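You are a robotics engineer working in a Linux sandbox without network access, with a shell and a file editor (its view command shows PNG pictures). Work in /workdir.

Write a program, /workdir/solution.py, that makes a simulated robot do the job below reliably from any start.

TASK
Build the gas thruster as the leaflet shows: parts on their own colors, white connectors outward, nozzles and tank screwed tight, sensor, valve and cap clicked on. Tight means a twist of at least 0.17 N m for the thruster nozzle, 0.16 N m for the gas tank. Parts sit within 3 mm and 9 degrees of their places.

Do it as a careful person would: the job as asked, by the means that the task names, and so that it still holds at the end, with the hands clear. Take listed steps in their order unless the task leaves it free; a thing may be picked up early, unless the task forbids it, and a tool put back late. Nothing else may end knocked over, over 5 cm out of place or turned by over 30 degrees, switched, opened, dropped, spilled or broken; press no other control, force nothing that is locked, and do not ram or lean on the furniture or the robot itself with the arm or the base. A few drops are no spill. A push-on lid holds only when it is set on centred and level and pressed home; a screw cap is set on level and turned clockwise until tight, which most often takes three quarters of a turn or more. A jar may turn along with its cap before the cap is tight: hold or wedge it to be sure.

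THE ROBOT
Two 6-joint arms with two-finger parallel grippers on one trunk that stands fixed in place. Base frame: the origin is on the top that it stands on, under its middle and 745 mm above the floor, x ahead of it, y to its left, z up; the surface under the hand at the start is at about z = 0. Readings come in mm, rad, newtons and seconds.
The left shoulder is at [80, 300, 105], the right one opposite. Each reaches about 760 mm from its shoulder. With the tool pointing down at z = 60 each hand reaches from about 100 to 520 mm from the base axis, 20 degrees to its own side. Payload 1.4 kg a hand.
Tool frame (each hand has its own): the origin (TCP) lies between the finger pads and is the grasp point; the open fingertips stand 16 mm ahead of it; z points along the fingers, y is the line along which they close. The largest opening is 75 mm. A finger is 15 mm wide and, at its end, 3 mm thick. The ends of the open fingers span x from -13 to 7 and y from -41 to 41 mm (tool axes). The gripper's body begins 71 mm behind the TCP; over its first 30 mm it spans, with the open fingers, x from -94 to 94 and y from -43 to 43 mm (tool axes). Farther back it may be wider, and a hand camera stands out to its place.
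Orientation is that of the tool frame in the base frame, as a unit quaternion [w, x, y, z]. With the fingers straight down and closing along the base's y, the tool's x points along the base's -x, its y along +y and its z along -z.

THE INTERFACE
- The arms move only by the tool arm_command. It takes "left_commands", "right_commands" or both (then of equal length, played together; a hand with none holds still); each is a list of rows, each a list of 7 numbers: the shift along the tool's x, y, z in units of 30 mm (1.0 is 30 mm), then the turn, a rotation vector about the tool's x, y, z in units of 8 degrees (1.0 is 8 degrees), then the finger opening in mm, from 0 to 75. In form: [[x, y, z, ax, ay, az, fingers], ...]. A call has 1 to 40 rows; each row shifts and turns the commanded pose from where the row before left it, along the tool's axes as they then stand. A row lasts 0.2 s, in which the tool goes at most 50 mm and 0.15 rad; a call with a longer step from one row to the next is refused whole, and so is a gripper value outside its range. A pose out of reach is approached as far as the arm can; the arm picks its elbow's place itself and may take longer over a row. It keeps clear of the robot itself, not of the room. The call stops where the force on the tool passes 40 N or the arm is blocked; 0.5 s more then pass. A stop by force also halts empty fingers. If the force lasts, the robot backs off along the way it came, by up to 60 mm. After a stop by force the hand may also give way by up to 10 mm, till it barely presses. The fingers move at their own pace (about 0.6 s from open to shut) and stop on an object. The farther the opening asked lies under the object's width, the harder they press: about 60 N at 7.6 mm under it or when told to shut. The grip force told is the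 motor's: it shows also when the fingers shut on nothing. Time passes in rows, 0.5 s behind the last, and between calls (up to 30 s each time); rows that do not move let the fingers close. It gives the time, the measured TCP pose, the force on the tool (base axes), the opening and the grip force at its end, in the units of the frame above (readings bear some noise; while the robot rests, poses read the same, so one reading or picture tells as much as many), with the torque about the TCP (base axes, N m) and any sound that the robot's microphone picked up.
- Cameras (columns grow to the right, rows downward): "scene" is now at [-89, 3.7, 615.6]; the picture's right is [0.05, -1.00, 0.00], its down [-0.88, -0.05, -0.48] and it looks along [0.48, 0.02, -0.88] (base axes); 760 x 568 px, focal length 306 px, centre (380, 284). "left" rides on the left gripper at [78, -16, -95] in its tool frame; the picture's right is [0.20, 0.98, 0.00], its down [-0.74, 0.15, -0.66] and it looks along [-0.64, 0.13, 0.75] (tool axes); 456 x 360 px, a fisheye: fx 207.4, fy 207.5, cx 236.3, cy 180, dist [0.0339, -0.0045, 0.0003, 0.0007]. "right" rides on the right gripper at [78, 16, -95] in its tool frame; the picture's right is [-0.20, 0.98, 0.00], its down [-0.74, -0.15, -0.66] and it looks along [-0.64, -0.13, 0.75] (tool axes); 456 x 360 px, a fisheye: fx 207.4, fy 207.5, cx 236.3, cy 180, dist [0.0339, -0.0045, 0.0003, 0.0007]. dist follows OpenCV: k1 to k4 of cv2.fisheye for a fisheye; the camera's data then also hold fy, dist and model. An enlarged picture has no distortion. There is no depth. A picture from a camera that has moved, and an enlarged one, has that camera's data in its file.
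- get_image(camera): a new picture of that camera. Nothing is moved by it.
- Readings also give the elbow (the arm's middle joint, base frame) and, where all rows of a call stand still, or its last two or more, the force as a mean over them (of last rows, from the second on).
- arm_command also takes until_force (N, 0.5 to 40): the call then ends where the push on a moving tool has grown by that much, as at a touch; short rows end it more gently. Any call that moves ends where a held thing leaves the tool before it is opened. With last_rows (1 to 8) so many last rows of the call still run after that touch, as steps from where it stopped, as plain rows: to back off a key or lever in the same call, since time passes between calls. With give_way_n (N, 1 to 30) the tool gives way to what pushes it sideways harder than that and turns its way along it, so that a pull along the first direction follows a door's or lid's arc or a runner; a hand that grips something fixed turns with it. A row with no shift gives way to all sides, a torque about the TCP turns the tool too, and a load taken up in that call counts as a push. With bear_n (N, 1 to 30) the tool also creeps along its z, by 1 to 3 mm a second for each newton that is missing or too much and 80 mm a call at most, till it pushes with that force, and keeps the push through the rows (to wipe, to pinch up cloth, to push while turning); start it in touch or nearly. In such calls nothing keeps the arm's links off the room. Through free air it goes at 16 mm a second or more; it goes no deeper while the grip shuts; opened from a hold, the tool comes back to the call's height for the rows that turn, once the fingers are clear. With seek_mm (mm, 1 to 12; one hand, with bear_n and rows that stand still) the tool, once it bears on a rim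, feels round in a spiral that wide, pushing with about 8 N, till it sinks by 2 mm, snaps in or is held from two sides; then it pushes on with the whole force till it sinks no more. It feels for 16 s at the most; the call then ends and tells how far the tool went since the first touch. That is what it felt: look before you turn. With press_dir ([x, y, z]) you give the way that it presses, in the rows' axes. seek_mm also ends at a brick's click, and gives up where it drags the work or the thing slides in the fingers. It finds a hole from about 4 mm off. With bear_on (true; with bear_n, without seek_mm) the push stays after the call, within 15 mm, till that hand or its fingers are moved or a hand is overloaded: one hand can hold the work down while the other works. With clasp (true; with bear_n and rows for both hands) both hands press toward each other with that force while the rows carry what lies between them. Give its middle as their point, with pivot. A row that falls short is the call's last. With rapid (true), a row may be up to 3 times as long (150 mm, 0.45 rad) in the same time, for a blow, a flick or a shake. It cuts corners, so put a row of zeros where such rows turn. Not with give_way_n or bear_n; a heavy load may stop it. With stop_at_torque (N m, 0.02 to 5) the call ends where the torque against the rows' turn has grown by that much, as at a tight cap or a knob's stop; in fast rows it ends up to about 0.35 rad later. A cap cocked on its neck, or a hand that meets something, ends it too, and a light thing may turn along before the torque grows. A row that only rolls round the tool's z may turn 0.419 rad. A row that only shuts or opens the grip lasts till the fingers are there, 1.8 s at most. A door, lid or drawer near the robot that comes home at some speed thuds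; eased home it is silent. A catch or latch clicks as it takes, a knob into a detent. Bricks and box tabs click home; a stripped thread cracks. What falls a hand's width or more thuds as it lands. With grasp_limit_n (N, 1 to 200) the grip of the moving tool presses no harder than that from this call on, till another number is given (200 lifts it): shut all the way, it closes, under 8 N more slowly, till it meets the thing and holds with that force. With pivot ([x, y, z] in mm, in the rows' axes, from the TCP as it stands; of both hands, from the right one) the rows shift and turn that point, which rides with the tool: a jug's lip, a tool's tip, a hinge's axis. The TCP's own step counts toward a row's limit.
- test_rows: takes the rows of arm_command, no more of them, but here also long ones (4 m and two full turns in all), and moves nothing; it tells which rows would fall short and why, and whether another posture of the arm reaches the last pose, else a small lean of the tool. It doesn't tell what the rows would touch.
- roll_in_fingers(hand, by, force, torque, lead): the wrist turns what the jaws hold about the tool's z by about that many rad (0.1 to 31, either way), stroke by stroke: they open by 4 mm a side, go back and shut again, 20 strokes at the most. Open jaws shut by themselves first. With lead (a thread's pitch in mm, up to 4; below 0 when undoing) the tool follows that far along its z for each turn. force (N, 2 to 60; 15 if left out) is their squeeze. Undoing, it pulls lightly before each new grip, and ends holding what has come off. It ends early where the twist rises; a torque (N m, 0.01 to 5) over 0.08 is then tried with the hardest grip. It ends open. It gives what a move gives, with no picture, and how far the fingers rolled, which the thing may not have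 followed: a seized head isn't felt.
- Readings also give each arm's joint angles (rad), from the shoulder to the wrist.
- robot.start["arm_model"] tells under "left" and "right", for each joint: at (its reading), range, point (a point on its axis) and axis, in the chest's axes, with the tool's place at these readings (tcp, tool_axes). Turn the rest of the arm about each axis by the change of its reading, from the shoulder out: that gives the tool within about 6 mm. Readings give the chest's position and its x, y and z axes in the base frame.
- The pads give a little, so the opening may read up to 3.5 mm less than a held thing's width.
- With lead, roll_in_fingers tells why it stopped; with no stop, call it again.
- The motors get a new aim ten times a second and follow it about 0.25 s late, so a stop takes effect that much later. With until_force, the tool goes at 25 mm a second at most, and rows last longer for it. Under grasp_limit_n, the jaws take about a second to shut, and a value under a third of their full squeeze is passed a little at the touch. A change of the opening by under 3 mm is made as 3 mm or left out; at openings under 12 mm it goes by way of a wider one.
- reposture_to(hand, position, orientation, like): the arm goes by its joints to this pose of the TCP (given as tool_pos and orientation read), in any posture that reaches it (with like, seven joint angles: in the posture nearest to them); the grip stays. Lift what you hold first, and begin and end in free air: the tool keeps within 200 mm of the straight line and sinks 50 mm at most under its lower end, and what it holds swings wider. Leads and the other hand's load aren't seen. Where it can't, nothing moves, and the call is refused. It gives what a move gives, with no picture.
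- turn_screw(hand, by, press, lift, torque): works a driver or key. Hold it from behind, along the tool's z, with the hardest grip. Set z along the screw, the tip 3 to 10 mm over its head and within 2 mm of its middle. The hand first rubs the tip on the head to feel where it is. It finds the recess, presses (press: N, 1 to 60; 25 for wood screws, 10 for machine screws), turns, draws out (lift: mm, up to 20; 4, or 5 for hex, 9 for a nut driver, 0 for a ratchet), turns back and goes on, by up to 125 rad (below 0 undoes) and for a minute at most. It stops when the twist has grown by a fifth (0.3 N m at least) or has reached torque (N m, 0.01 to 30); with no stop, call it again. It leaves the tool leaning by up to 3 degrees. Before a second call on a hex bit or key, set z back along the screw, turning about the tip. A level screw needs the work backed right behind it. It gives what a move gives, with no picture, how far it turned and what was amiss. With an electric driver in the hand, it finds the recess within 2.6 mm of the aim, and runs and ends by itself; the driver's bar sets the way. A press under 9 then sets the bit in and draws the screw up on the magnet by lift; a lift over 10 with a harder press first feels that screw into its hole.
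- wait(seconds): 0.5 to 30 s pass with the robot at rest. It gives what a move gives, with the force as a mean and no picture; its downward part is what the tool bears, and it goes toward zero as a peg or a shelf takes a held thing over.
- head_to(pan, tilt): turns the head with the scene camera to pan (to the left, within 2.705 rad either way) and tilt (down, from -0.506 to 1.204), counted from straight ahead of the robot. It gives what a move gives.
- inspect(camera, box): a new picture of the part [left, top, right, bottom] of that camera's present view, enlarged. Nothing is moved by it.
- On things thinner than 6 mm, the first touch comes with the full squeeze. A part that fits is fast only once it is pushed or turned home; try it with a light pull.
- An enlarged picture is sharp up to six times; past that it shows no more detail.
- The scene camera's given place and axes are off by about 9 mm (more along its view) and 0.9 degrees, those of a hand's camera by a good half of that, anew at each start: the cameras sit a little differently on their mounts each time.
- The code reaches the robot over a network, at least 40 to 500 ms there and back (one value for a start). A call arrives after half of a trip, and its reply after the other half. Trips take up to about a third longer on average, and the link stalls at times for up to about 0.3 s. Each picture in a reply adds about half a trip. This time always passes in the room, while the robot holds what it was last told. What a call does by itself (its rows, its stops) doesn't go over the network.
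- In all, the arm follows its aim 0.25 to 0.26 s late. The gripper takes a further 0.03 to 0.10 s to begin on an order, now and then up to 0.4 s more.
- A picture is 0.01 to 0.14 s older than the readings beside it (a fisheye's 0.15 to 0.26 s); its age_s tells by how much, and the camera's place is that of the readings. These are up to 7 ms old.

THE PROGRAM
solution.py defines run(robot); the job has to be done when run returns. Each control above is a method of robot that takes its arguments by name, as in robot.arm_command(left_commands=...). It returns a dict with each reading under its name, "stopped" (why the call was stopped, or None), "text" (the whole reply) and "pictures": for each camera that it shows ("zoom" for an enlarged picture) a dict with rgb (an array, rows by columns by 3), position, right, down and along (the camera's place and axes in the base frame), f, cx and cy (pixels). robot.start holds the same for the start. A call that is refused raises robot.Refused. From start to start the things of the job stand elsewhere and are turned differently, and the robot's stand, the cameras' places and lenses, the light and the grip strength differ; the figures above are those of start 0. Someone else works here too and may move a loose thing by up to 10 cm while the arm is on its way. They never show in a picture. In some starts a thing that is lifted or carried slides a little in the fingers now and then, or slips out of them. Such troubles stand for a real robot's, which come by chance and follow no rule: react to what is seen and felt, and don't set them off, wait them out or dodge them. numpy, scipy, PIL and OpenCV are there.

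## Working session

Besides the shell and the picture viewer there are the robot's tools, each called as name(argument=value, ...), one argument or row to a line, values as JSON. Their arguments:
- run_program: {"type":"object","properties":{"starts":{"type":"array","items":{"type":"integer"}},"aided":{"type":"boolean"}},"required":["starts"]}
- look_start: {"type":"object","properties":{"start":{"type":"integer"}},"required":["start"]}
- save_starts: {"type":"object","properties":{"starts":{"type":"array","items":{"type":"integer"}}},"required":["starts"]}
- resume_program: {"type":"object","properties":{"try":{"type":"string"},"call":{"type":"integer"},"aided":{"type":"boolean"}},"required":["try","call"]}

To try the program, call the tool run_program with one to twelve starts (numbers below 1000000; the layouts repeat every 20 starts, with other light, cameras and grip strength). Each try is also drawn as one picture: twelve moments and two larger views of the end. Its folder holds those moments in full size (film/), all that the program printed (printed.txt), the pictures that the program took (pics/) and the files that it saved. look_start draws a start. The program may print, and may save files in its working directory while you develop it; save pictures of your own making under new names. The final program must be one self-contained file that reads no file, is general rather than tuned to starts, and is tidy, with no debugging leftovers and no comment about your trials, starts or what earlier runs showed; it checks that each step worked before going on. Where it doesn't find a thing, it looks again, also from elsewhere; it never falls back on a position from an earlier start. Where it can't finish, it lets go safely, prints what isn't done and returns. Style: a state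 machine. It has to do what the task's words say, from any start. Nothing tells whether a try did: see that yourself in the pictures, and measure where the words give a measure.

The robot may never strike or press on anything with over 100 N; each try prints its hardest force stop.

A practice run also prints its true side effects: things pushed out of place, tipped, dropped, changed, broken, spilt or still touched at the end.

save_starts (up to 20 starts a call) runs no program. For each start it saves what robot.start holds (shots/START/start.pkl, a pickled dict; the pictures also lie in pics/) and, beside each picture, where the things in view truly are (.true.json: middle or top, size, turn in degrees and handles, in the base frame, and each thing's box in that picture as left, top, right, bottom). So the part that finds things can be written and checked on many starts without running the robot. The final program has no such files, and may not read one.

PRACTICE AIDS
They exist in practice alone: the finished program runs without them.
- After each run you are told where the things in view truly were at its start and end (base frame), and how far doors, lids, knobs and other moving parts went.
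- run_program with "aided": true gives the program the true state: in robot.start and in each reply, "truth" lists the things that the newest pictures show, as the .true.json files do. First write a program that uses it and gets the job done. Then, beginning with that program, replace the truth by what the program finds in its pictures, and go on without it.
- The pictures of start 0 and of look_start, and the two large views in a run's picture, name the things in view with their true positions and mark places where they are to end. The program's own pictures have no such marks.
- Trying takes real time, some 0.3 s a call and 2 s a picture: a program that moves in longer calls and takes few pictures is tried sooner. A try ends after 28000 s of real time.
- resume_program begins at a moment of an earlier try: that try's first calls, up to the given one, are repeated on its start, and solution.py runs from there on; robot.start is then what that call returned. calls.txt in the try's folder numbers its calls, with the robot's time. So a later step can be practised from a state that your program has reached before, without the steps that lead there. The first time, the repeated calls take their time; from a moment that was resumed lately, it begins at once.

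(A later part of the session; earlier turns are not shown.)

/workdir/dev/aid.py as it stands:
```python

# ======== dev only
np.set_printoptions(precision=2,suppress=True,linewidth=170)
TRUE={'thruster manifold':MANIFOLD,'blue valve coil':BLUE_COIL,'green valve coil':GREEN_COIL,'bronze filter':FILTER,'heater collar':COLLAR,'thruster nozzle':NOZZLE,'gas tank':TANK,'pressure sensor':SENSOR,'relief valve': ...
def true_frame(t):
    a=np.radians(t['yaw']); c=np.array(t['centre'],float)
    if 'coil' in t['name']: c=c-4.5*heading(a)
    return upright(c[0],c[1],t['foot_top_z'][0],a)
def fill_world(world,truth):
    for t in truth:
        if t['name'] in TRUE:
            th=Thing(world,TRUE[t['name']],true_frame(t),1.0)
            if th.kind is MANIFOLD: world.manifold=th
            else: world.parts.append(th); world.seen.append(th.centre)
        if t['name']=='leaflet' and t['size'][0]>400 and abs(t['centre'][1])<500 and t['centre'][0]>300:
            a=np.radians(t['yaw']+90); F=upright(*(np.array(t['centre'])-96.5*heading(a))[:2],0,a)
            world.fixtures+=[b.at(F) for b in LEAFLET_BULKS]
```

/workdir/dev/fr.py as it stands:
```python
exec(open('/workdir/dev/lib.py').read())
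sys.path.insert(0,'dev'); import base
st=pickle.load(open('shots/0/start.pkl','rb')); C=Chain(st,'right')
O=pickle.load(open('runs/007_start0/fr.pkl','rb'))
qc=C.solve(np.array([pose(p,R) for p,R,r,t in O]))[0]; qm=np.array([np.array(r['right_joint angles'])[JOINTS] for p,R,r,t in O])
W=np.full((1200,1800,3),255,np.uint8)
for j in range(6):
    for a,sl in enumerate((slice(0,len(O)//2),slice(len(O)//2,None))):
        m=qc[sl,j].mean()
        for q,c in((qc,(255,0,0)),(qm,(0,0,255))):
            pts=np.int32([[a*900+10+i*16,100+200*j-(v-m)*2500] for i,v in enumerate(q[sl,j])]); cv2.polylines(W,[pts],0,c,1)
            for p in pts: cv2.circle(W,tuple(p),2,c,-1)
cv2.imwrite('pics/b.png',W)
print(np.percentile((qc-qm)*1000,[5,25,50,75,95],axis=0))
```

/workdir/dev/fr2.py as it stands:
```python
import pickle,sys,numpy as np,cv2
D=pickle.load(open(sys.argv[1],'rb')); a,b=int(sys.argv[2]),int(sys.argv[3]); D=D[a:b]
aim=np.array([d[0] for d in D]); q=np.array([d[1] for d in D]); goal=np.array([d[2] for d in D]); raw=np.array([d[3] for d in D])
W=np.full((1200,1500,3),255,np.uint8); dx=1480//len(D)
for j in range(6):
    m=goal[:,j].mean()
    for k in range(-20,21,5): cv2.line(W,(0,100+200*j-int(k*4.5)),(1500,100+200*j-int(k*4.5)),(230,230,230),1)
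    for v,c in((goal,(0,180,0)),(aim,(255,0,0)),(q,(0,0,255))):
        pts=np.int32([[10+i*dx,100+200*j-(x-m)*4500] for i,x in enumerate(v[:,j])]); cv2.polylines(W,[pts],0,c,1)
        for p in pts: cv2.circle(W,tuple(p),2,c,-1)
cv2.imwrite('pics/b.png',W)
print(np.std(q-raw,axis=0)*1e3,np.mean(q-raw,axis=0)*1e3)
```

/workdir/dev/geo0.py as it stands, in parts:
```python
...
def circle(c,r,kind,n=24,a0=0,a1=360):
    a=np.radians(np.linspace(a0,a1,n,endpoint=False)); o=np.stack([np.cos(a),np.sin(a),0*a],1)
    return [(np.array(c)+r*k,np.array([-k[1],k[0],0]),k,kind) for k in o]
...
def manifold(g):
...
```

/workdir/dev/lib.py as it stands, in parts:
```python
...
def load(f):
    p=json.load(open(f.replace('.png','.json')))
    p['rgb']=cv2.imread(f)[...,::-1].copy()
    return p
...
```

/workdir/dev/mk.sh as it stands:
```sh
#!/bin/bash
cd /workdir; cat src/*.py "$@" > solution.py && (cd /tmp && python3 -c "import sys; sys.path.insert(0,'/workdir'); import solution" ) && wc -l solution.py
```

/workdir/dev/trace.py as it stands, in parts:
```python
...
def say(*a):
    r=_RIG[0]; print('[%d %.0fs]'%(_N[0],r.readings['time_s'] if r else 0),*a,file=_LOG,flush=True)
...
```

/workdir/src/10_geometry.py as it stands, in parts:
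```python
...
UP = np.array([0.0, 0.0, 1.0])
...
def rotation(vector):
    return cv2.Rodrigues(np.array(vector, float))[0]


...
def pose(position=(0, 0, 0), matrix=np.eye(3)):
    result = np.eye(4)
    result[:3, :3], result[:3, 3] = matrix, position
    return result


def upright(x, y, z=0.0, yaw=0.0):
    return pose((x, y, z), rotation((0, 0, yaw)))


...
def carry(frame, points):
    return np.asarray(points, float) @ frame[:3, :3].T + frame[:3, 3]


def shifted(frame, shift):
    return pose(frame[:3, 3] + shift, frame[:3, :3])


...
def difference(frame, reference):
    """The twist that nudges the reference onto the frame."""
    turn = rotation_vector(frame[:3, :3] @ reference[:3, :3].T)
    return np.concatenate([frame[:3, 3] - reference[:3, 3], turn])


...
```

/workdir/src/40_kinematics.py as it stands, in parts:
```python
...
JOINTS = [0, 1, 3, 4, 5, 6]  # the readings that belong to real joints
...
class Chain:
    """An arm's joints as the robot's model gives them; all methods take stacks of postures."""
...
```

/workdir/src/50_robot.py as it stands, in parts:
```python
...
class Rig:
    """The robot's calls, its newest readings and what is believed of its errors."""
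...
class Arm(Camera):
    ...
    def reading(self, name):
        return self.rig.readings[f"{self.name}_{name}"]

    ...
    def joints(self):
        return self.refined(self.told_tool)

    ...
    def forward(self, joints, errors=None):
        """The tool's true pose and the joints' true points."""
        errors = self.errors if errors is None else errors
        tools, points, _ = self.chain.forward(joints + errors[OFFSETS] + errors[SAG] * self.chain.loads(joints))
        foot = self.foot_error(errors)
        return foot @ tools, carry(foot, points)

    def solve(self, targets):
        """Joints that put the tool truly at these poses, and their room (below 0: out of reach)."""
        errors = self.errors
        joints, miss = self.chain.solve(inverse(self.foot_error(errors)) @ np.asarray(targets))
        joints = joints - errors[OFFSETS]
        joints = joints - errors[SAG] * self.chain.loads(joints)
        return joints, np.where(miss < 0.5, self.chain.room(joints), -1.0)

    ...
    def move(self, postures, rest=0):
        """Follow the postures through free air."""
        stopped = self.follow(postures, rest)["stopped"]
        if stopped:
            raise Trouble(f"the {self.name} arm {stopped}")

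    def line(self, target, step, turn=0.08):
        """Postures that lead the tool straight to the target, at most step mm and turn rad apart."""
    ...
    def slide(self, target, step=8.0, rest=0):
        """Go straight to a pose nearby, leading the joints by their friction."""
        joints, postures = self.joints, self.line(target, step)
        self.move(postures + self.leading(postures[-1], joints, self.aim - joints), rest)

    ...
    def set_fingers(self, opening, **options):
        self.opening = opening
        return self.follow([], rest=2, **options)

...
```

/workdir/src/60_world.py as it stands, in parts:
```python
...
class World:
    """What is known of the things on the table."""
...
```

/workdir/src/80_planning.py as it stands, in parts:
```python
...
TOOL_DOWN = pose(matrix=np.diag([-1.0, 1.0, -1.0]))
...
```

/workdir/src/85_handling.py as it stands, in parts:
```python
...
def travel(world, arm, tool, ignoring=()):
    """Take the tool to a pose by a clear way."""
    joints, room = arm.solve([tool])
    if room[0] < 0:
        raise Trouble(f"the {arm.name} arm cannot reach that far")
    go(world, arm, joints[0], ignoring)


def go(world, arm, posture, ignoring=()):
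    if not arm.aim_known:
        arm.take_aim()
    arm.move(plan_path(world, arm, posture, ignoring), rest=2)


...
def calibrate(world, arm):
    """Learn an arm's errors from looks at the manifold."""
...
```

View /workdir/pics/b.png

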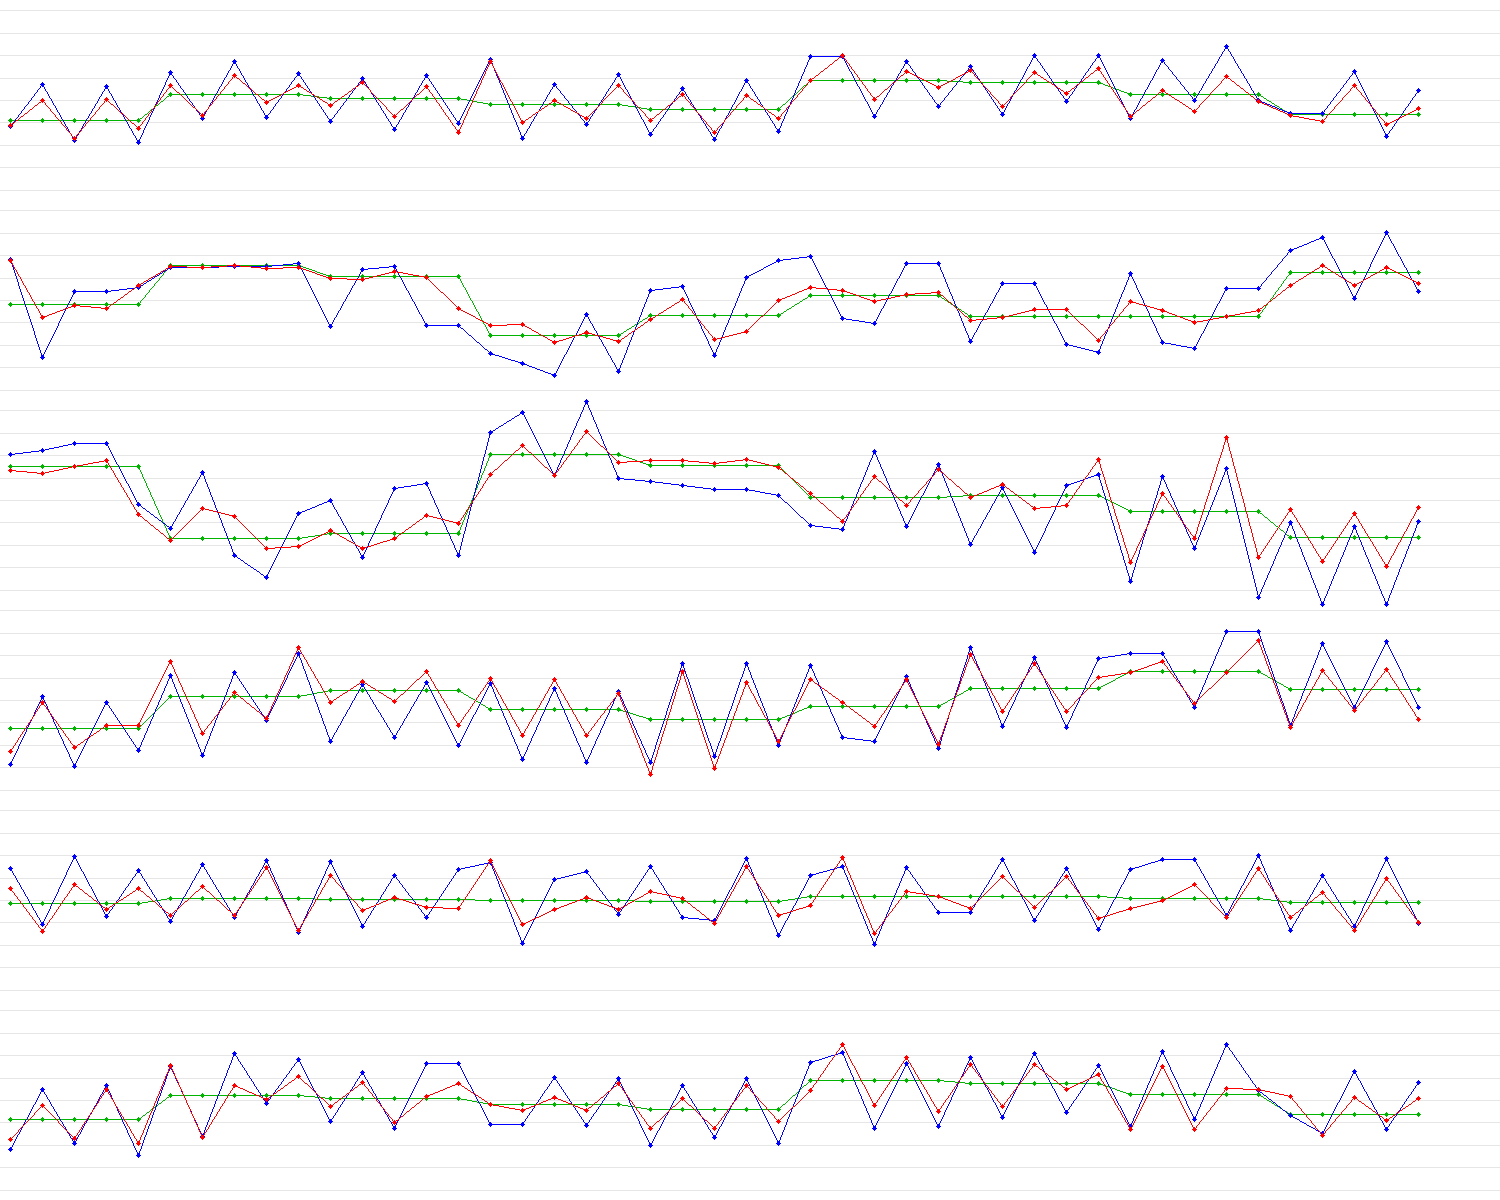

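```bash
cd /workdir; python3 dev/fr.py; cat runs/007_start0/solution.py | tail -22
```

```text
[[-5.63 -8.68 -6.29 -6.32 -4.54 -7.13]
 [-3.5  -4.04 -2.61 -3.58 -2.4  -3.47]
 [-1.21 -1.28  1.06 -0.13  0.67 -1.45]
 [ 0.84  2.06  3.39  2.29  3.28  1.97]
 [ 4.05  5.41  7.75  5.76  7.24  5.11]]
        b.call('wait',seconds=1); out.append((p,R,dict(b.r),'rep'))
        for i in range(45):
            d=rng.normal(size=3)*rng.choice([.7,2,5]); w=rng.normal(size=3)*np.radians(rng.choice([0,0,.5,1.5]))
            d-=.15*(p-p0); p1=p+d; R1=rotv(w)@R
            b.cmd(h,rows_to(p,R,p1,R1,75)); p,R=p1,R1; out.append((p,R,dict(b.r),'mv'))
            if i%5==0: b.call('wait',seconds=1.5); out.append((p,R,dict(b.r),'wait'))
    pickle.dump([(p,R,{k:v for k,v in r.items() if k not in('pictures','truth')},t) for p,R,r,t in out],open('fr.pkl','wb'))
    rep('left',[250,330,150],down()@rotv([0,-.2,0]))
    sc=b.call('get_image',camera='scene')['pictures']['scene']
    for g in(75,24):
        for roll in(0,np.pi/2,-np.pi/2,.8):
            R=down(np.radians(60))@rotv([0,-np.radians(80),0])@rotv([0,0,roll]); p=np.array([270,40,300.])
            if rep(h,p,R):
                b.cmd(h,[[0,0,0,0,0,0,g]]*4); p,R=pose(b.r,h)
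                u,v=project(sc,p+R@[-15,0,-55])[0]
                b.call('inspect',camera='scene',box=[int(u-100),int(v-75),int(u+100),int(v+75)])
    rep(h,[330,-250,140],down())
    for g in(75,48,24,12,0):
        b.cmd(h,[[0,0,0,0,0,0,g]]*5); p,R=pose(b.r,h)
        zoom(b,h,p+R@[0,0,0],85)
    b.call('get_image',camera=h)
    b.save()
```

View /workdir/pics/b.png

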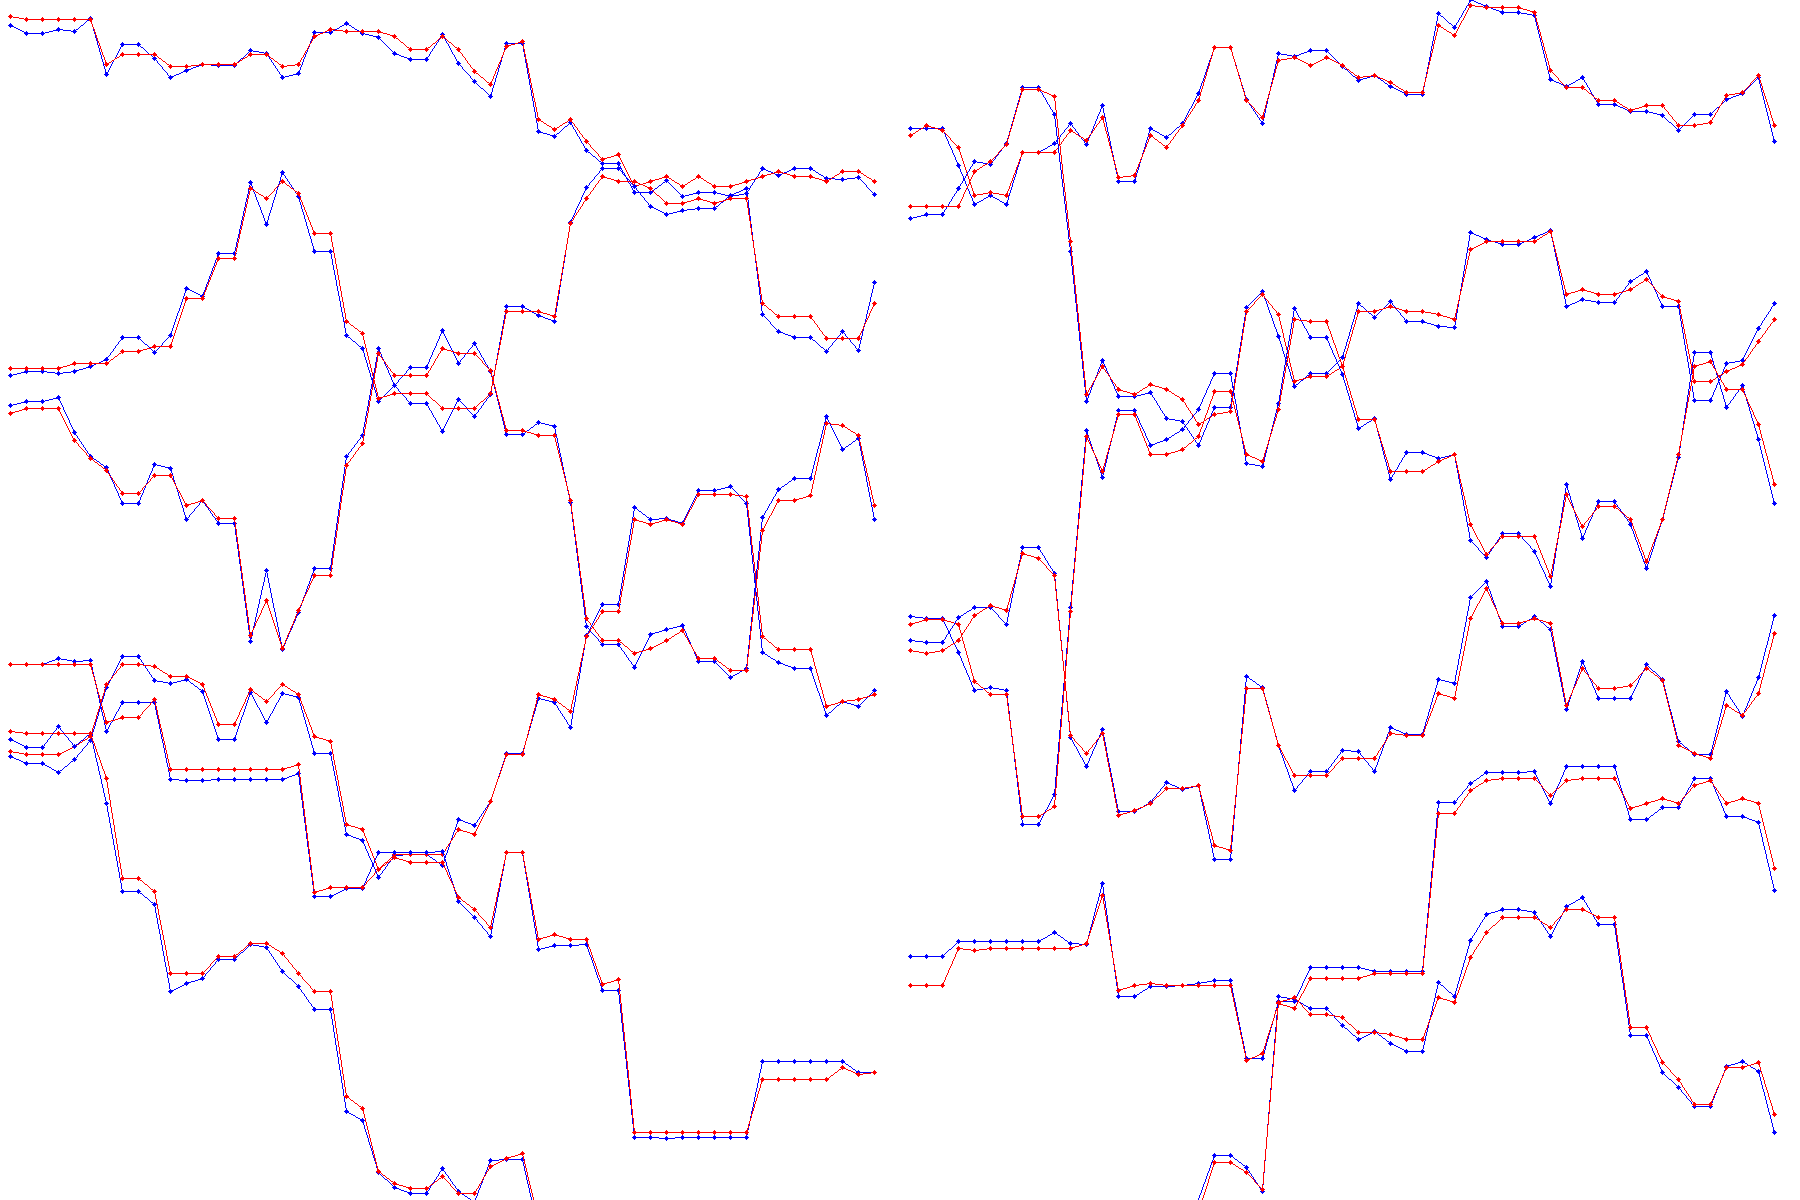

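```bash
cd /workdir; cat > dev/e13.py <<'E'
def run(robot):
    rig=Rig(robot); world=World(rig); fill_world(world,robot.start['truth'])
    for a in rig.arms:
        go(world,a,np.array([a.joints[0],-.4,1.9,1.2,np.pi/2,0]))
    rng=np.random.default_rng(1); D=[]
    m=world.manifold.frame; arm=rig.arms[int(m[1,3]<0)]
    b=math.atan2(m[1,3]-arm.chain.foot[1],m[0,3]-arm.chain.foot[0])
    T=upright(m[0,3],m[1,3],115,b)@TOOL_DOWN@pose(matrix=rotation((0,-.2,0)))
    travel(world,arm,T); q0=arm.aim.copy()
    def rec(): D.append((arm.aim.copy(),arm.joints,q0,np.array(arm.reading('joint angles'))[JOINTS],arm.reading('wrist_force'),arm.reading('wrist_torque')))
    S=np.array([1,-1,1,1,1,1.])
    for step in [1]*15+[0]*3+[-1]*30+[1]*30+[-3]*10+[3]*10+[-3]*10:
        arm.move([arm.aim+step*S/1e3],rest=1); rec()
    for k in range(12):
        s=(-1)**k
        arm.move([q0+s*S*a/1e3 for a in np.linspace(-14,14,15)],rest=1); rec()
    pickle.dump(D,open('fr.pkl','wb'))
E
dev/mk.sh dev/aid.py dev/trace.py dev/e13.py
```

```text
1455 solution.py
```

run_program(
  starts=[7],
  aided=true,
)

```text
start 7: the program ran to its end; ended at 163 s after 125 calls; force stops 0; side effects: none; picture: runs/016_start7/film.png
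truly, at the start (base frame, mm): thruster manifold middle [400.0, 210.0, 24.0], turned 9.0 degrees; blue valve coil middle [339.0, 595.0, 12.0], turned -39.0 degrees; blue valve coil middle [411.0, 349.0, 12.0], turned -101.0 degrees; green valve coil middle [239.0, 58.0, 12.0], turned 133.0 degrees; green valve coil middle [237.0, 129.0, 12.0], turned 9.0 degrees; bronze filter middle [263.0, 400.0, 18.0], turned 20.0 degrees; heater collar middle [111.0, -36.0, 14.0], turned 104.0 degrees; thruster nozzle middle [308.0, 93.0, 17.0], turned -139.0 degrees; thruster nozzle middle [382.0, 428.0, 17.0], turned 33.0 degrees; thruster nozzle middle [141.0, 103.0, 17.0], turned 148.0 degrees; thruster nozzle middle [368.0, 59.0, 17.0], turned 124.0 degrees; gas tank middle [454.0, 24.0, 49.0], turned -134.0 degrees; pressure sensor middle [496.0, 437.0, 17.0], turned -154.0 degrees; relief valve middle [261.0, 319.0, 14.0], turned -151.0 degrees; fill port cap middle [253.0, 197.0, 10.0], turned 120.0 degrees; leaflet middle [629.0, 170.0, 133.0], turned -90.0 degrees
truly, at the end (base frame, mm): thruster manifold middle [400.0, 210.0, 24.0], turned 9.0 degrees; blue valve coil middle [339.0, 595.0, 12.0], turned -39.0 degrees; blue valve coil middle [411.0, 349.0, 12.0], turned -101.0 degrees; green valve coil middle [239.0, 58.0, 12.0], turned 133.0 degrees; green valve coil middle [237.0, 129.0, 12.0], turned 9.0 degrees; bronze filter middle [263.0, 400.0, 18.0], turned 20.0 degrees; heater collar middle [111.0, -36.0, 14.0], turned 104.0 degrees; thruster nozzle middle [308.0, 93.0, 17.0], turned -139.0 degrees; thruster nozzle middle [382.0, 428.0, 17.0], turned 33.0 degrees; thruster nozzle middle [141.0, 103.0, 17.0], turned 148.0 degrees; thruster nozzle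 middle [368.0, 59.0, 17.0], turned 124.0 degrees; gas tank middle [454.0, 24.0, 49.0], turned -134.0 degrees; pressure sensor middle [496.0, 437.0, 17.0], turned -154.0 degrees; relief valve middle [261.0, 319.0, 14.0], turned -151.0 degrees; fill port cap middle [253.0, 197.0, 10.0], turned 120.0 degrees; leaflet middle [629.0, 170.0, 133.0], turned -90.0 degrees
```

```bash
cd /workdir; python3 dev/fr2.py runs/016_start7/fr.pkl 0 120
```

```text
[0.45196519 0.38200507 0.35768406 0.34678433 0.25274018 0.19846111] [ 0.2274187   0.1213966  -0.04334888 -0.12327774 -0.0723622   0.04072743]
```

View /workdir/pics/b.png

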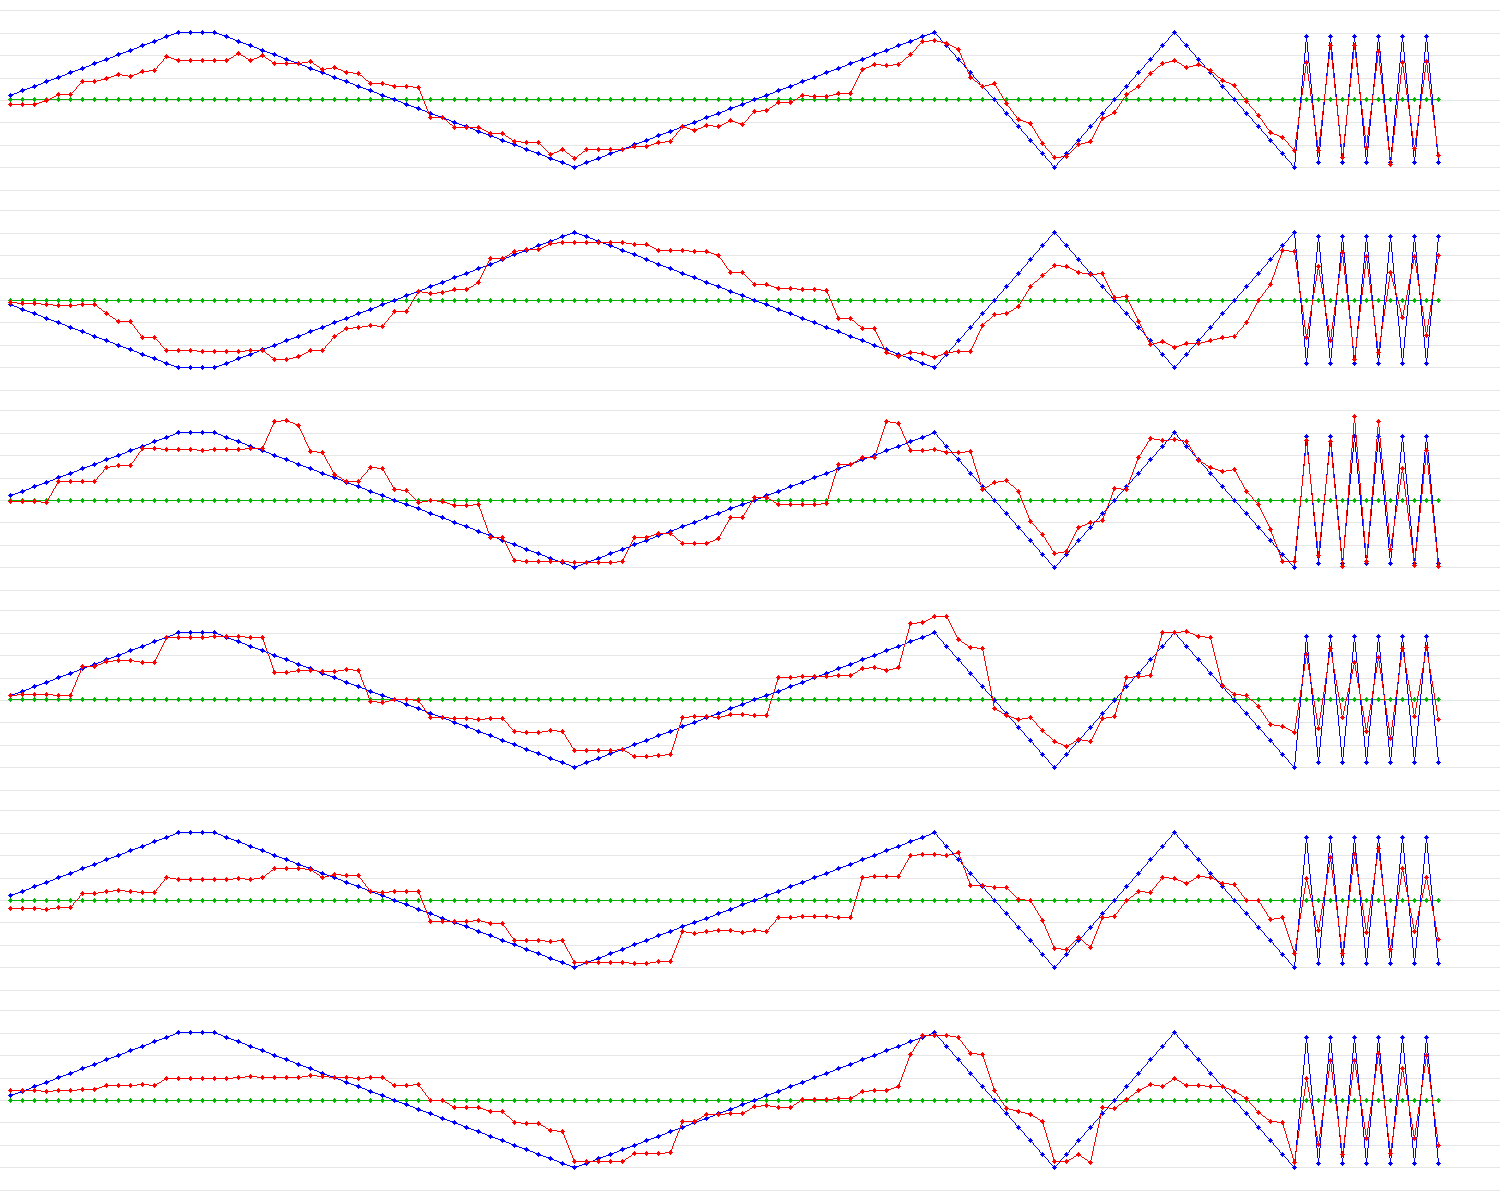

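```bash
cd /workdir; cat > dev/fr3.py <<'E'
exec(open('/workdir/dev/lib.py').read())
D=pickle.load(open(sys.argv[1],'rb')); a,b=int(sys.argv[2]),int(sys.argv[3]); D=D[a:b]
C=Chain(pickle.load(open('shots/7/start.pkl','rb')),sys.argv[4])
T0=C.forward(D[0][2])[0]
def tw(q):
    t=difference(C.forward(q)[0],T0); return np.r_[T0[:3,:3].T@t[:3]*2.5,T0[:3,:3].T@t[3:]*500]
aim=np.array([tw(d[0]) for d in D]); q=np.array([tw(d[1]) for d in D]); F=np.array([np.r_[T0[:3,:3].T@d[4],T0[:3,:3].T@d[5]*10] for d in D])
W=np.full((1200,1500,3),255,np.uint8); dx=1480//len(D)
for j in range(6):
    for k in range(-20,21,5): cv2.line(W,(0,100+200*j-int(k*4.5)),(1500,100+200*j-int(k*4.5)),(230,230,230),1)
    for v,c in((aim,(255,0,0)),(q,(0,0,255)),(F*3,(0,160,0))):
        pts=np.int32([[10+i*dx,100+200*j-x*4.5] for i,x in enumerate(v[:,j])]); cv2.polylines(W,[pts],0,c,1)
        for p in pts: cv2.circle(W,tuple(p),2,c,-1)
cv2.imwrite('pics/b.png',W)
E
python3 dev/fr3.py runs/016_start7/fr.pkl 0 120 left
```

```text
(no output)
```

View /workdir/pics/b.png

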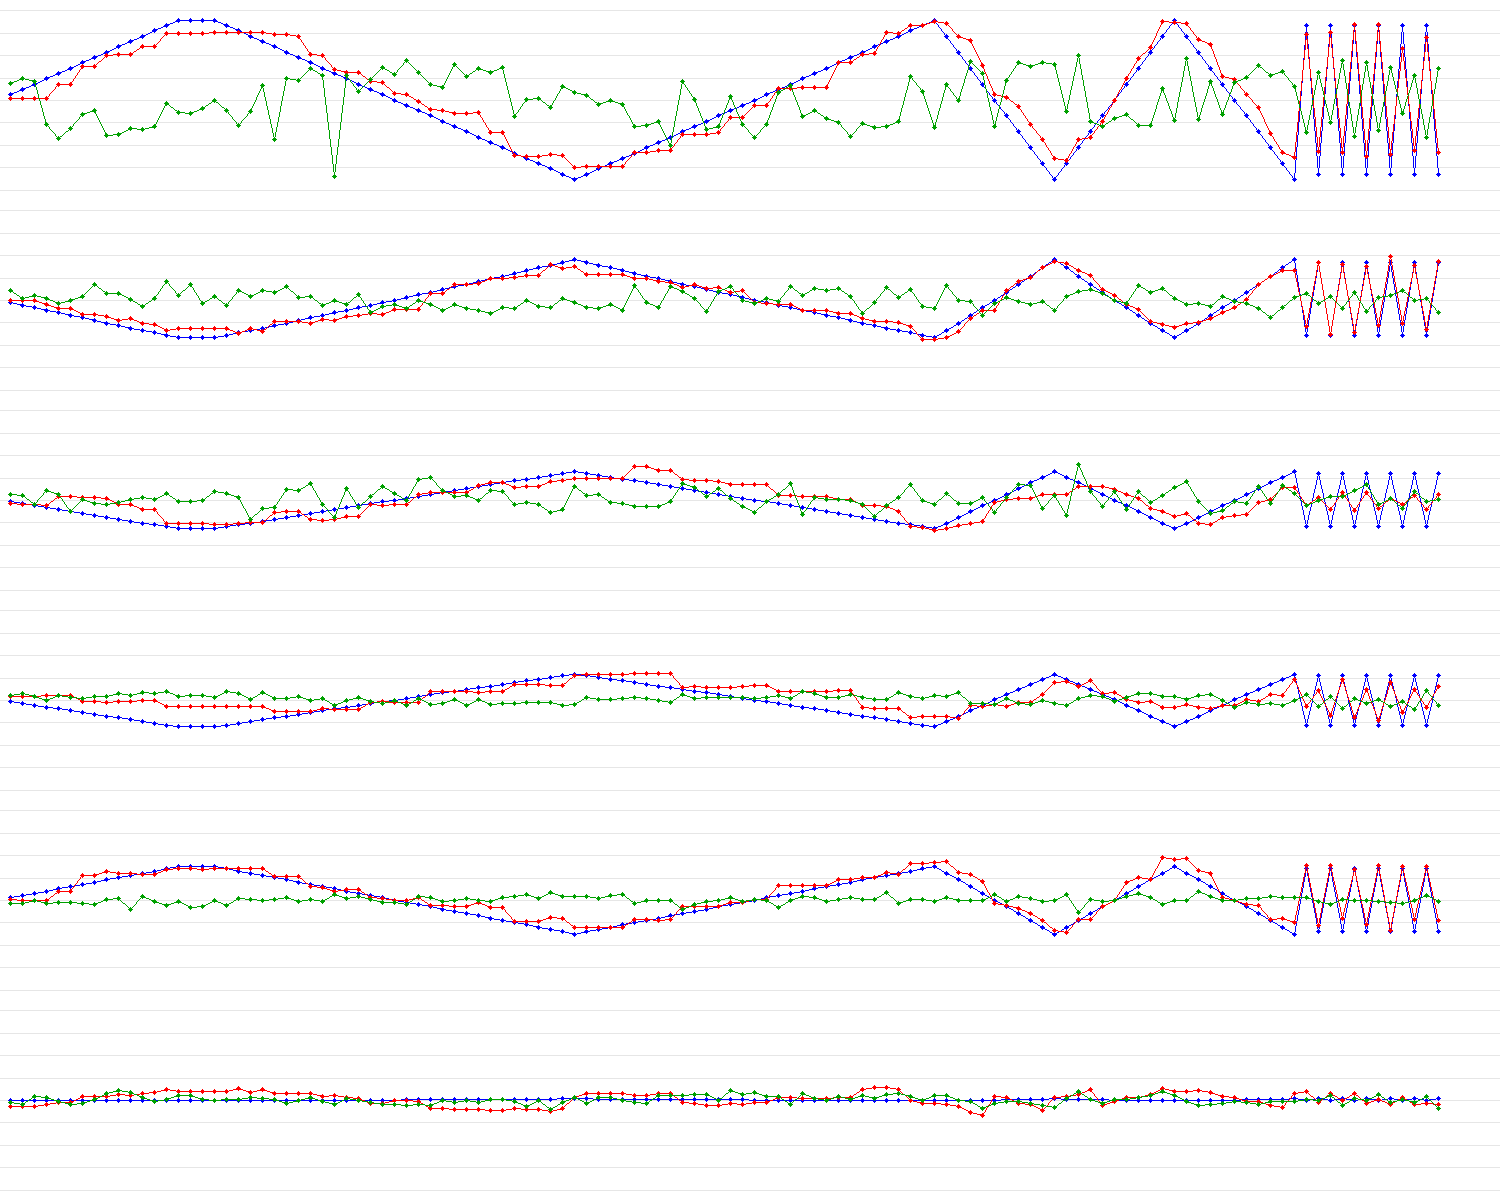

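```bash
cd /workdir; python3 - <<'E'
exec(open('/workdir/dev/lib.py').read())
for f,h,s in(('runs/016_start7/fr.pkl','left',7),('runs/015_start7/fr.pkl','left',7),('runs/015_start2/fr.pkl','left',2),('runs/015_start16/fr.pkl','right',16)):
    D=pickle.load(open(f,'rb')); C=Chain(pickle.load(open(f'shots/{s}/start.pkl','rb')),h)
    tau=[];lead=[]
    for aim,q,_,_,F,T in D:
        tool,P,A=C.forward(q); J=np.hstack([np.cross(A,tool[:3,3]-P)/1e3,A]); tau.append(-J@np.r_[F,T]); lead.append(aim-q)
    tau=np.array(tau); lead=np.array(lead)
    print(f,'K',np.array([np.polyfit(lead[:,j],tau[:,j],1)[0] for j in range(6)]),'r',np.array([np.corrcoef(lead[:,j],tau[:,j])[0,1] for j in range(6)]),'tau sd',tau.std(0),'lead sd',lead.std(0)*1e3)
E
grep -h "pressed\|opened" runs/014_start7/log.txt | cut -c1-200 | head -20
```

```text
runs/016_start7/fr.pkl K [ 25.81 -23.52  60.3   79.79  -4.52   5.71] r [ 0.4  -0.34  0.33  0.66 -0.27  0.62] tau sd [0.19 0.29 0.62 0.44 0.09 0.05] lead sd [2.98 4.17 3.46 3.67 5.11 4.98]
runs/015_start7/fr.pkl K [ 19.63  -3.24  62.17 -18.62   4.64   5.79] r [ 0.28 -0.04  0.32 -0.1   0.16  0.27] tau sd [0.21 0.51 1.11 0.78 0.1  0.07] lead sd [3.01 5.81 5.8  4.19 3.61 3.27]
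runs/015_start2/fr.pkl K [20.87 -8.28 72.86 -7.68  2.89  3.28] r [ 0.44 -0.16  0.52 -0.07  0.08  0.24] tau sd [0.18 0.27 0.71 0.44 0.12 0.06] lead sd [3.86 5.19 5.08 3.98 3.53 4.14]
runs/015_start16/fr.pkl K [ 29.13 -11.42 114.17 -16.04   2.49   2.57] r [ 0.38 -0.14  0.57 -0.09  0.08  0.16] tau sd [0.26 0.5  1.08 0.77 0.12 0.06] lead sd [3.37 6.32 5.41 4.27 3.95 3.9 ]
[53 86s] pressed foot [-0.09 -0.48  0.11] lean [-0.04  0.11] yaw 0.0 F [1.7, -1.5, 2.8] T [0.03, 0.03, -0.01] gap 23.4
[54 87s] opened foot [ 0.35 -0.16 -1.44] lean [-0.38  0.14] yaw 0.0 F [1.7, -1.0, 2.4] T [0.06, 0.05, 0.01] gap 32.4
[76 117s] pressed foot [-1.22  2.08  8.48] lean [ 0.52 -0.84] yaw -0.2 F [5.1, -1.8, 5.6] T [0.05, 0.08, 0.0] gap 21.4
[77 134s] pressed foot [-0.74  2.68  7.72] lean [-0.76 -0.07] yaw 0.2 F [0.9, 0.1, 7.3] T [0.09, 0.17, -0.05] gap 21.4
[78 135s] pressed foot [-0.71  2.67  7.71] lean [-0.91 -0.25] yaw -0.3 F [1.1, -0.1, 9.2] T [0.08, 0.14, -0.01] gap 21.4
[79 152s] pressed foot [-0.84  2.48  7.14] lean [-1.73 -0.53] yaw -1.1 F [-3.5, 1.9, 8.1] T [0.02, 0.04, 0.03] gap 21.4
[139 311s] opened foot [2.05 1.21 2.54] lean [1.05 1.07] yaw -111.5 F [0.5, -0.5, -0.6] T [0.0, 0.03, 0.07] gap 32.2
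[161 342s] pressed 5 foot [0.9  1.25 0.72] lean [-0.23  0.12] yaw 0.2 F [0.4, -0.9, 5.2] T [-0.06, 0.12, 0.01] gap 16.9
[162 344s] pressed 16 foot [ 0.91  1.29 -1.83] lean [-0.9   0.01] yaw 0.2 F [3.0, -2.9, 14.6] T [0.04, 0.39, -0.02] gap 16.9
[163 347s] pressed 22 foot [ 0.84  1.33 -2.96] lean [-1.69  0.24] yaw 0.2 F [0.8, -1.0, 19.9] T [0.11, 0.65, -0.05] gap 16.9
[164 349s] pressed 28 foot [ 1.02  1.02 -4.35] lean [-2.43  0.23] yaw 0.0 F [-1.5, -1.0, 25.5] T [0.11, 0.72, -0.03] gap 17.0
[165 351s] opened foot [ 4.62  0.74 -4.71] lean [-3.54  0.33] yaw 0.0 F [-2.8, -1.6, 26.5] T [0.12, 0.67, 0.03] gap 26.1
[188 380s] pressed foot [0.92 0.12 0.58] lean [-0.41 -0.07] yaw -0.3 F [4.6, -1.6, 1.8] T [0.05, 0.08, 0.06] gap 10.7
[189 381s] opened foot [ 0.54 -1.62 -0.44] lean [-0.34  0.16] yaw -0.4 F [0.8, -0.6, 1.1] T [0.06, 0.01, 0.05] gap 20.7
[214 416s] pressed foot [ 0.95  1.92 16.29] lean [-0.43 -0.43] yaw -0.2 F [3.5, -1.7, 5.4] T [-0.08, 0.3, 0.04] gap 46.8
[215 433s] pressed foot [ 1.21  3.52 14.94] lean [-0.87 -1.47] yaw -0.9 F [-4.6, 1.8, 7.9] T [0.06, 0.35, -0.04] gap 46.8
[216 436s] pressed foot [ 1.1   3.98 14.96] lean [-0.78 -1.48] yaw -0.8 F [-3.8, 1.3, 7.9] T [0.04, 0.34, -0.06] gap 46.8
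[217 453s] pressed foot [ 1.7   5.   15.71] lean [-1.   -2.96] yaw 0.4 F [1.2, 0.3, 7.8] T [0.08, 0.32, -0.06] gap 46.7
[282 626s] opened foot [4.48 2.13 7.42] lean [-3.37 -0.31] yaw -77.4 F [-1.7, -0.5, -1.3] T [0.04, -0.01, 0.1] gap 56.2
```

```bash
cd /workdir; cat > dev/e13.py <<'E'
def run(robot):
    rig=Rig(robot); world=World(rig); fill_world(world,robot.start['truth'])
    for a in rig.arms:
        go(world,a,np.array([a.joints[0],-.4,1.9,1.2,np.pi/2,0]))
    rng=np.random.default_rng(1); D=[]
    m=world.manifold.frame; arm=rig.arms[int(m[1,3]<0)]
    calibrate(world,arm); arm.set_fingers(0)
    def rec(): D.append((arm.aim.copy(),arm.joints,0,0,arm.reading('wrist_force'),arm.reading('wrist_torque')))
    def nudge(t):
        tool,P,A=arm.chain.forward(arm.joints); J=np.hstack([np.cross(A,tool[:3,3]-P),A]).T
        arm.move([arm.aim+np.linalg.solve(J,t)],rest=0)
    for (dx,sp,tilt) in ((35,0,.0),(-35,1.0,.3)):
        c=carry(m,(dx,0,0)); b=math.atan2(c[1]-arm.chain.foot[1],c[0]-arm.chain.foot[0])
        T=upright(c[0],c[1],80,b+sp)@TOOL_DOWN@pose(matrix=rotation((0,-tilt,0)))
        travel(world,arm,T)
        for gain in(.5,.75,1.):
          for k in range(3):
            G=shifted(T,rng.uniform(-2,2,3)); out=[]
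            for it in range(8):
                nudge(difference(G,arm.tool)*np.r_[gain,gain,gain,.4,.4,.4]); out.append(np.linalg.norm(difference(G,arm.tool)[:2]))
            say(gain,np.array(out))
        arm.slide(shifted(T,-44*UP),6)
        for k in range(14):
            nudge(np.r_[0,0,-1.5,0,0,0]); rec(); say('z %.1f lead'%arm.tool[2,3],tw(difference(arm.chain.forward(arm.aim)[0],arm.told_tool)),arm.reading('wrist_force'),arm.reading('wrist_torque'))
            if arm.reading('wrist_force')[2]>22: break
        a0=arm.aim.copy()
        for k in range(16):
            tool,P,A=arm.chain.forward(arm.joints); J=np.hstack([np.cross(A,tool[:3,3]-P),A]).T
            arm.move([a0+np.linalg.solve(J,rng.uniform(-1,1,6)*[2,2,3,.03,.03,.03])],rest=2); rec()
        arm.slide(T,5)
    pickle.dump(D,open('fr.pkl','wb'))
E
dev/mk.sh dev/aid.py dev/trace.py dev/e13.py
```

```text
1469 solution.py
```

run_program(
  starts=[7,16],
  aided=true,
)

```text
start 7: the program ran to its end; ended at 231 s after 231 calls; force stops 0; side effects: none; picture: runs/017_start7/film.png
truly, at the start (base frame, mm): thruster manifold middle [400.0, 210.0, 24.0], turned 9.0 degrees; blue valve coil middle [339.0, 595.0, 12.0], turned -39.0 degrees; blue valve coil middle [411.0, 349.0, 12.0], turned -101.0 degrees; green valve coil middle [239.0, 58.0, 12.0], turned 133.0 degrees; green valve coil middle [237.0, 129.0, 12.0], turned 9.0 degrees; bronze filter middle [263.0, 400.0, 18.0], turned 20.0 degrees; heater collar middle [111.0, -36.0, 14.0], turned 104.0 degrees; thruster nozzle middle [308.0, 93.0, 17.0], turned -139.0 degrees; thruster nozzle middle [382.0, 428.0, 17.0], turned 33.0 degrees; thruster nozzle middle [141.0, 103.0, 17.0], turned 148.0 degrees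; thruster nozzle middle [368.0, 59.0, 17.0], turned 124.0 degrees; gas tank middle [454.0, 24.0, 49.0], turned -134.0 degrees; pressure sensor middle [496.0, 437.0, 17.0], turned -154.0 degrees; relief valve middle [261.0, 319.0, 14.0], turned -151.0 degrees; fill port cap middle [253.0, 197.0, 10.0], turned 120.0 degrees; leaflet middle [629.0, 170.0, 133.0], turned -90.0 degrees
truly, at the end (base frame, mm): thruster manifold middle [400.0, 210.0, 24.0], turned 9.0 degrees; blue valve coil middle [339.0, 595.0, 12.0], turned -39.0 degrees; blue valve coil middle [411.0, 349.0, 12.0], turned -101.0 degrees; green valve coil middle [239.0, 58.0, 12.0], turned 133.0 degrees; green valve coil middle [237.0, 129.0, 12.0], turned 9.0 degrees; bronze filter middle [263.0, 400.0, 18.0], turned 20.0 degrees; heater collar middle [111.0, -36.0, 14.0], turned 104.0 degrees; thruster nozzle middle [308.0, 93.0, 17.0], turned -139.0 degrees; thruster nozzle middle [382.0, 428.0, 17.0], turned 33.0 degrees; thruster nozzle middle [141.0, 103.0, 17.0], turned 148.0 degrees; thruster nozzle middle [368.0, 59.0, 17.0], turned 124.0 degrees; gas tank middle [454.0, 24.0, 49.0], turned -134.0 degrees; pressure sensor middle [496.0, 437.0, 17.0], turned -154.0 degrees; relief valve middle [261.0, 319.0, 14.0], turned -151.0 degrees; fill port cap middle [253.0, 197.0, 10.0], turned 120.0 degrees; leaflet middle [629.0, 170.0, 133.0], turned -90.0 degrees

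start 16: the program ran to its end; ended at 266 s after 231 calls; force stops 0; side effects: none; picture: runs/017_start16/film.png
truly, at the start (base frame, mm): thruster manifold middle [384.0, -116.0, 24.0], turned -123.0 degrees; blue valve coil middle [324.0, 51.0, 12.0], turned 19.0 degrees; blue valve coil middle [142.0, 104.0, 12.0], turned 94.0 degrees; green valve coil middle [602.0, -237.0, 12.0], turned 74.0 degrees; green valve coil middle [634.0, -283.0, 12.0], turned 42.0 degrees; bronze filter middle [181.0, -142.0, 18.0], turned 83.0 degrees; heater collar middle [486.0, -511.0, 14.0], turned 60.0 degrees; thruster nozzle middle [300.0, -259.0, 17.0], turned 128.0 degrees; thruster nozzle middle [244.0, -221.0, 17.0], turned 35.0 degrees; thruster nozzle middle [466.0, -347.0, 17.0], turned 118.0 degrees; thruster nozzle middle [366.0, -354.0, 17.0], turned 86.0 degrees; gas tank middle [519.0, -307.0, 49.0], turned 149.0 degrees; pressure sensor middle [126.0, -158.0, 17.0], turned 37.0 degrees; relief valve middle [342.0, 102.0, 14.0], turned -100.0 degrees; leaflet middle [607.0, -1.0, 133.0], turned -45.0 degrees
truly, at the end (base frame, mm): thruster manifold middle [384.0, -116.0, 24.0], turned -123.0 degrees; blue valve coil middle [324.0, 51.0, 12.0], turned 19.0 degrees; blue valve coil middle [142.0, 104.0, 12.0], turned 94.0 degrees; green valve coil middle [602.0, -237.0, 12.0], turned 74.0 degrees; green valve coil middle [634.0, -283.0, 12.0], turned 42.0 degrees; bronze filter middle [181.0, -142.0, 18.0], turned 83.0 degrees; thruster nozzle middle [300.0, -259.0, 17.0], turned 128.0 degrees; thruster nozzle middle [244.0, -221.0, 17.0], turned 35.0 degrees; thruster nozzle middle [466.0, -347.0, 17.0], turned 118.0 degrees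; thruster nozzle middle [366.0, -354.0, 17.0], turned 86.0 degrees; gas tank middle [519.0, -307.0, 49.0], turned 149.0 degrees; pressure sensor middle [126.0, -158.0, 17.0], turned 37.0 degrees; relief valve middle [342.0, 102.0, 14.0], turned -100.0 degrees; leaflet middle [607.0, -1.0, 133.0], turned -45.0 degrees; scorched rotor middle [-131.0, 194.0, 8.0], turned -45.0 degrees
```

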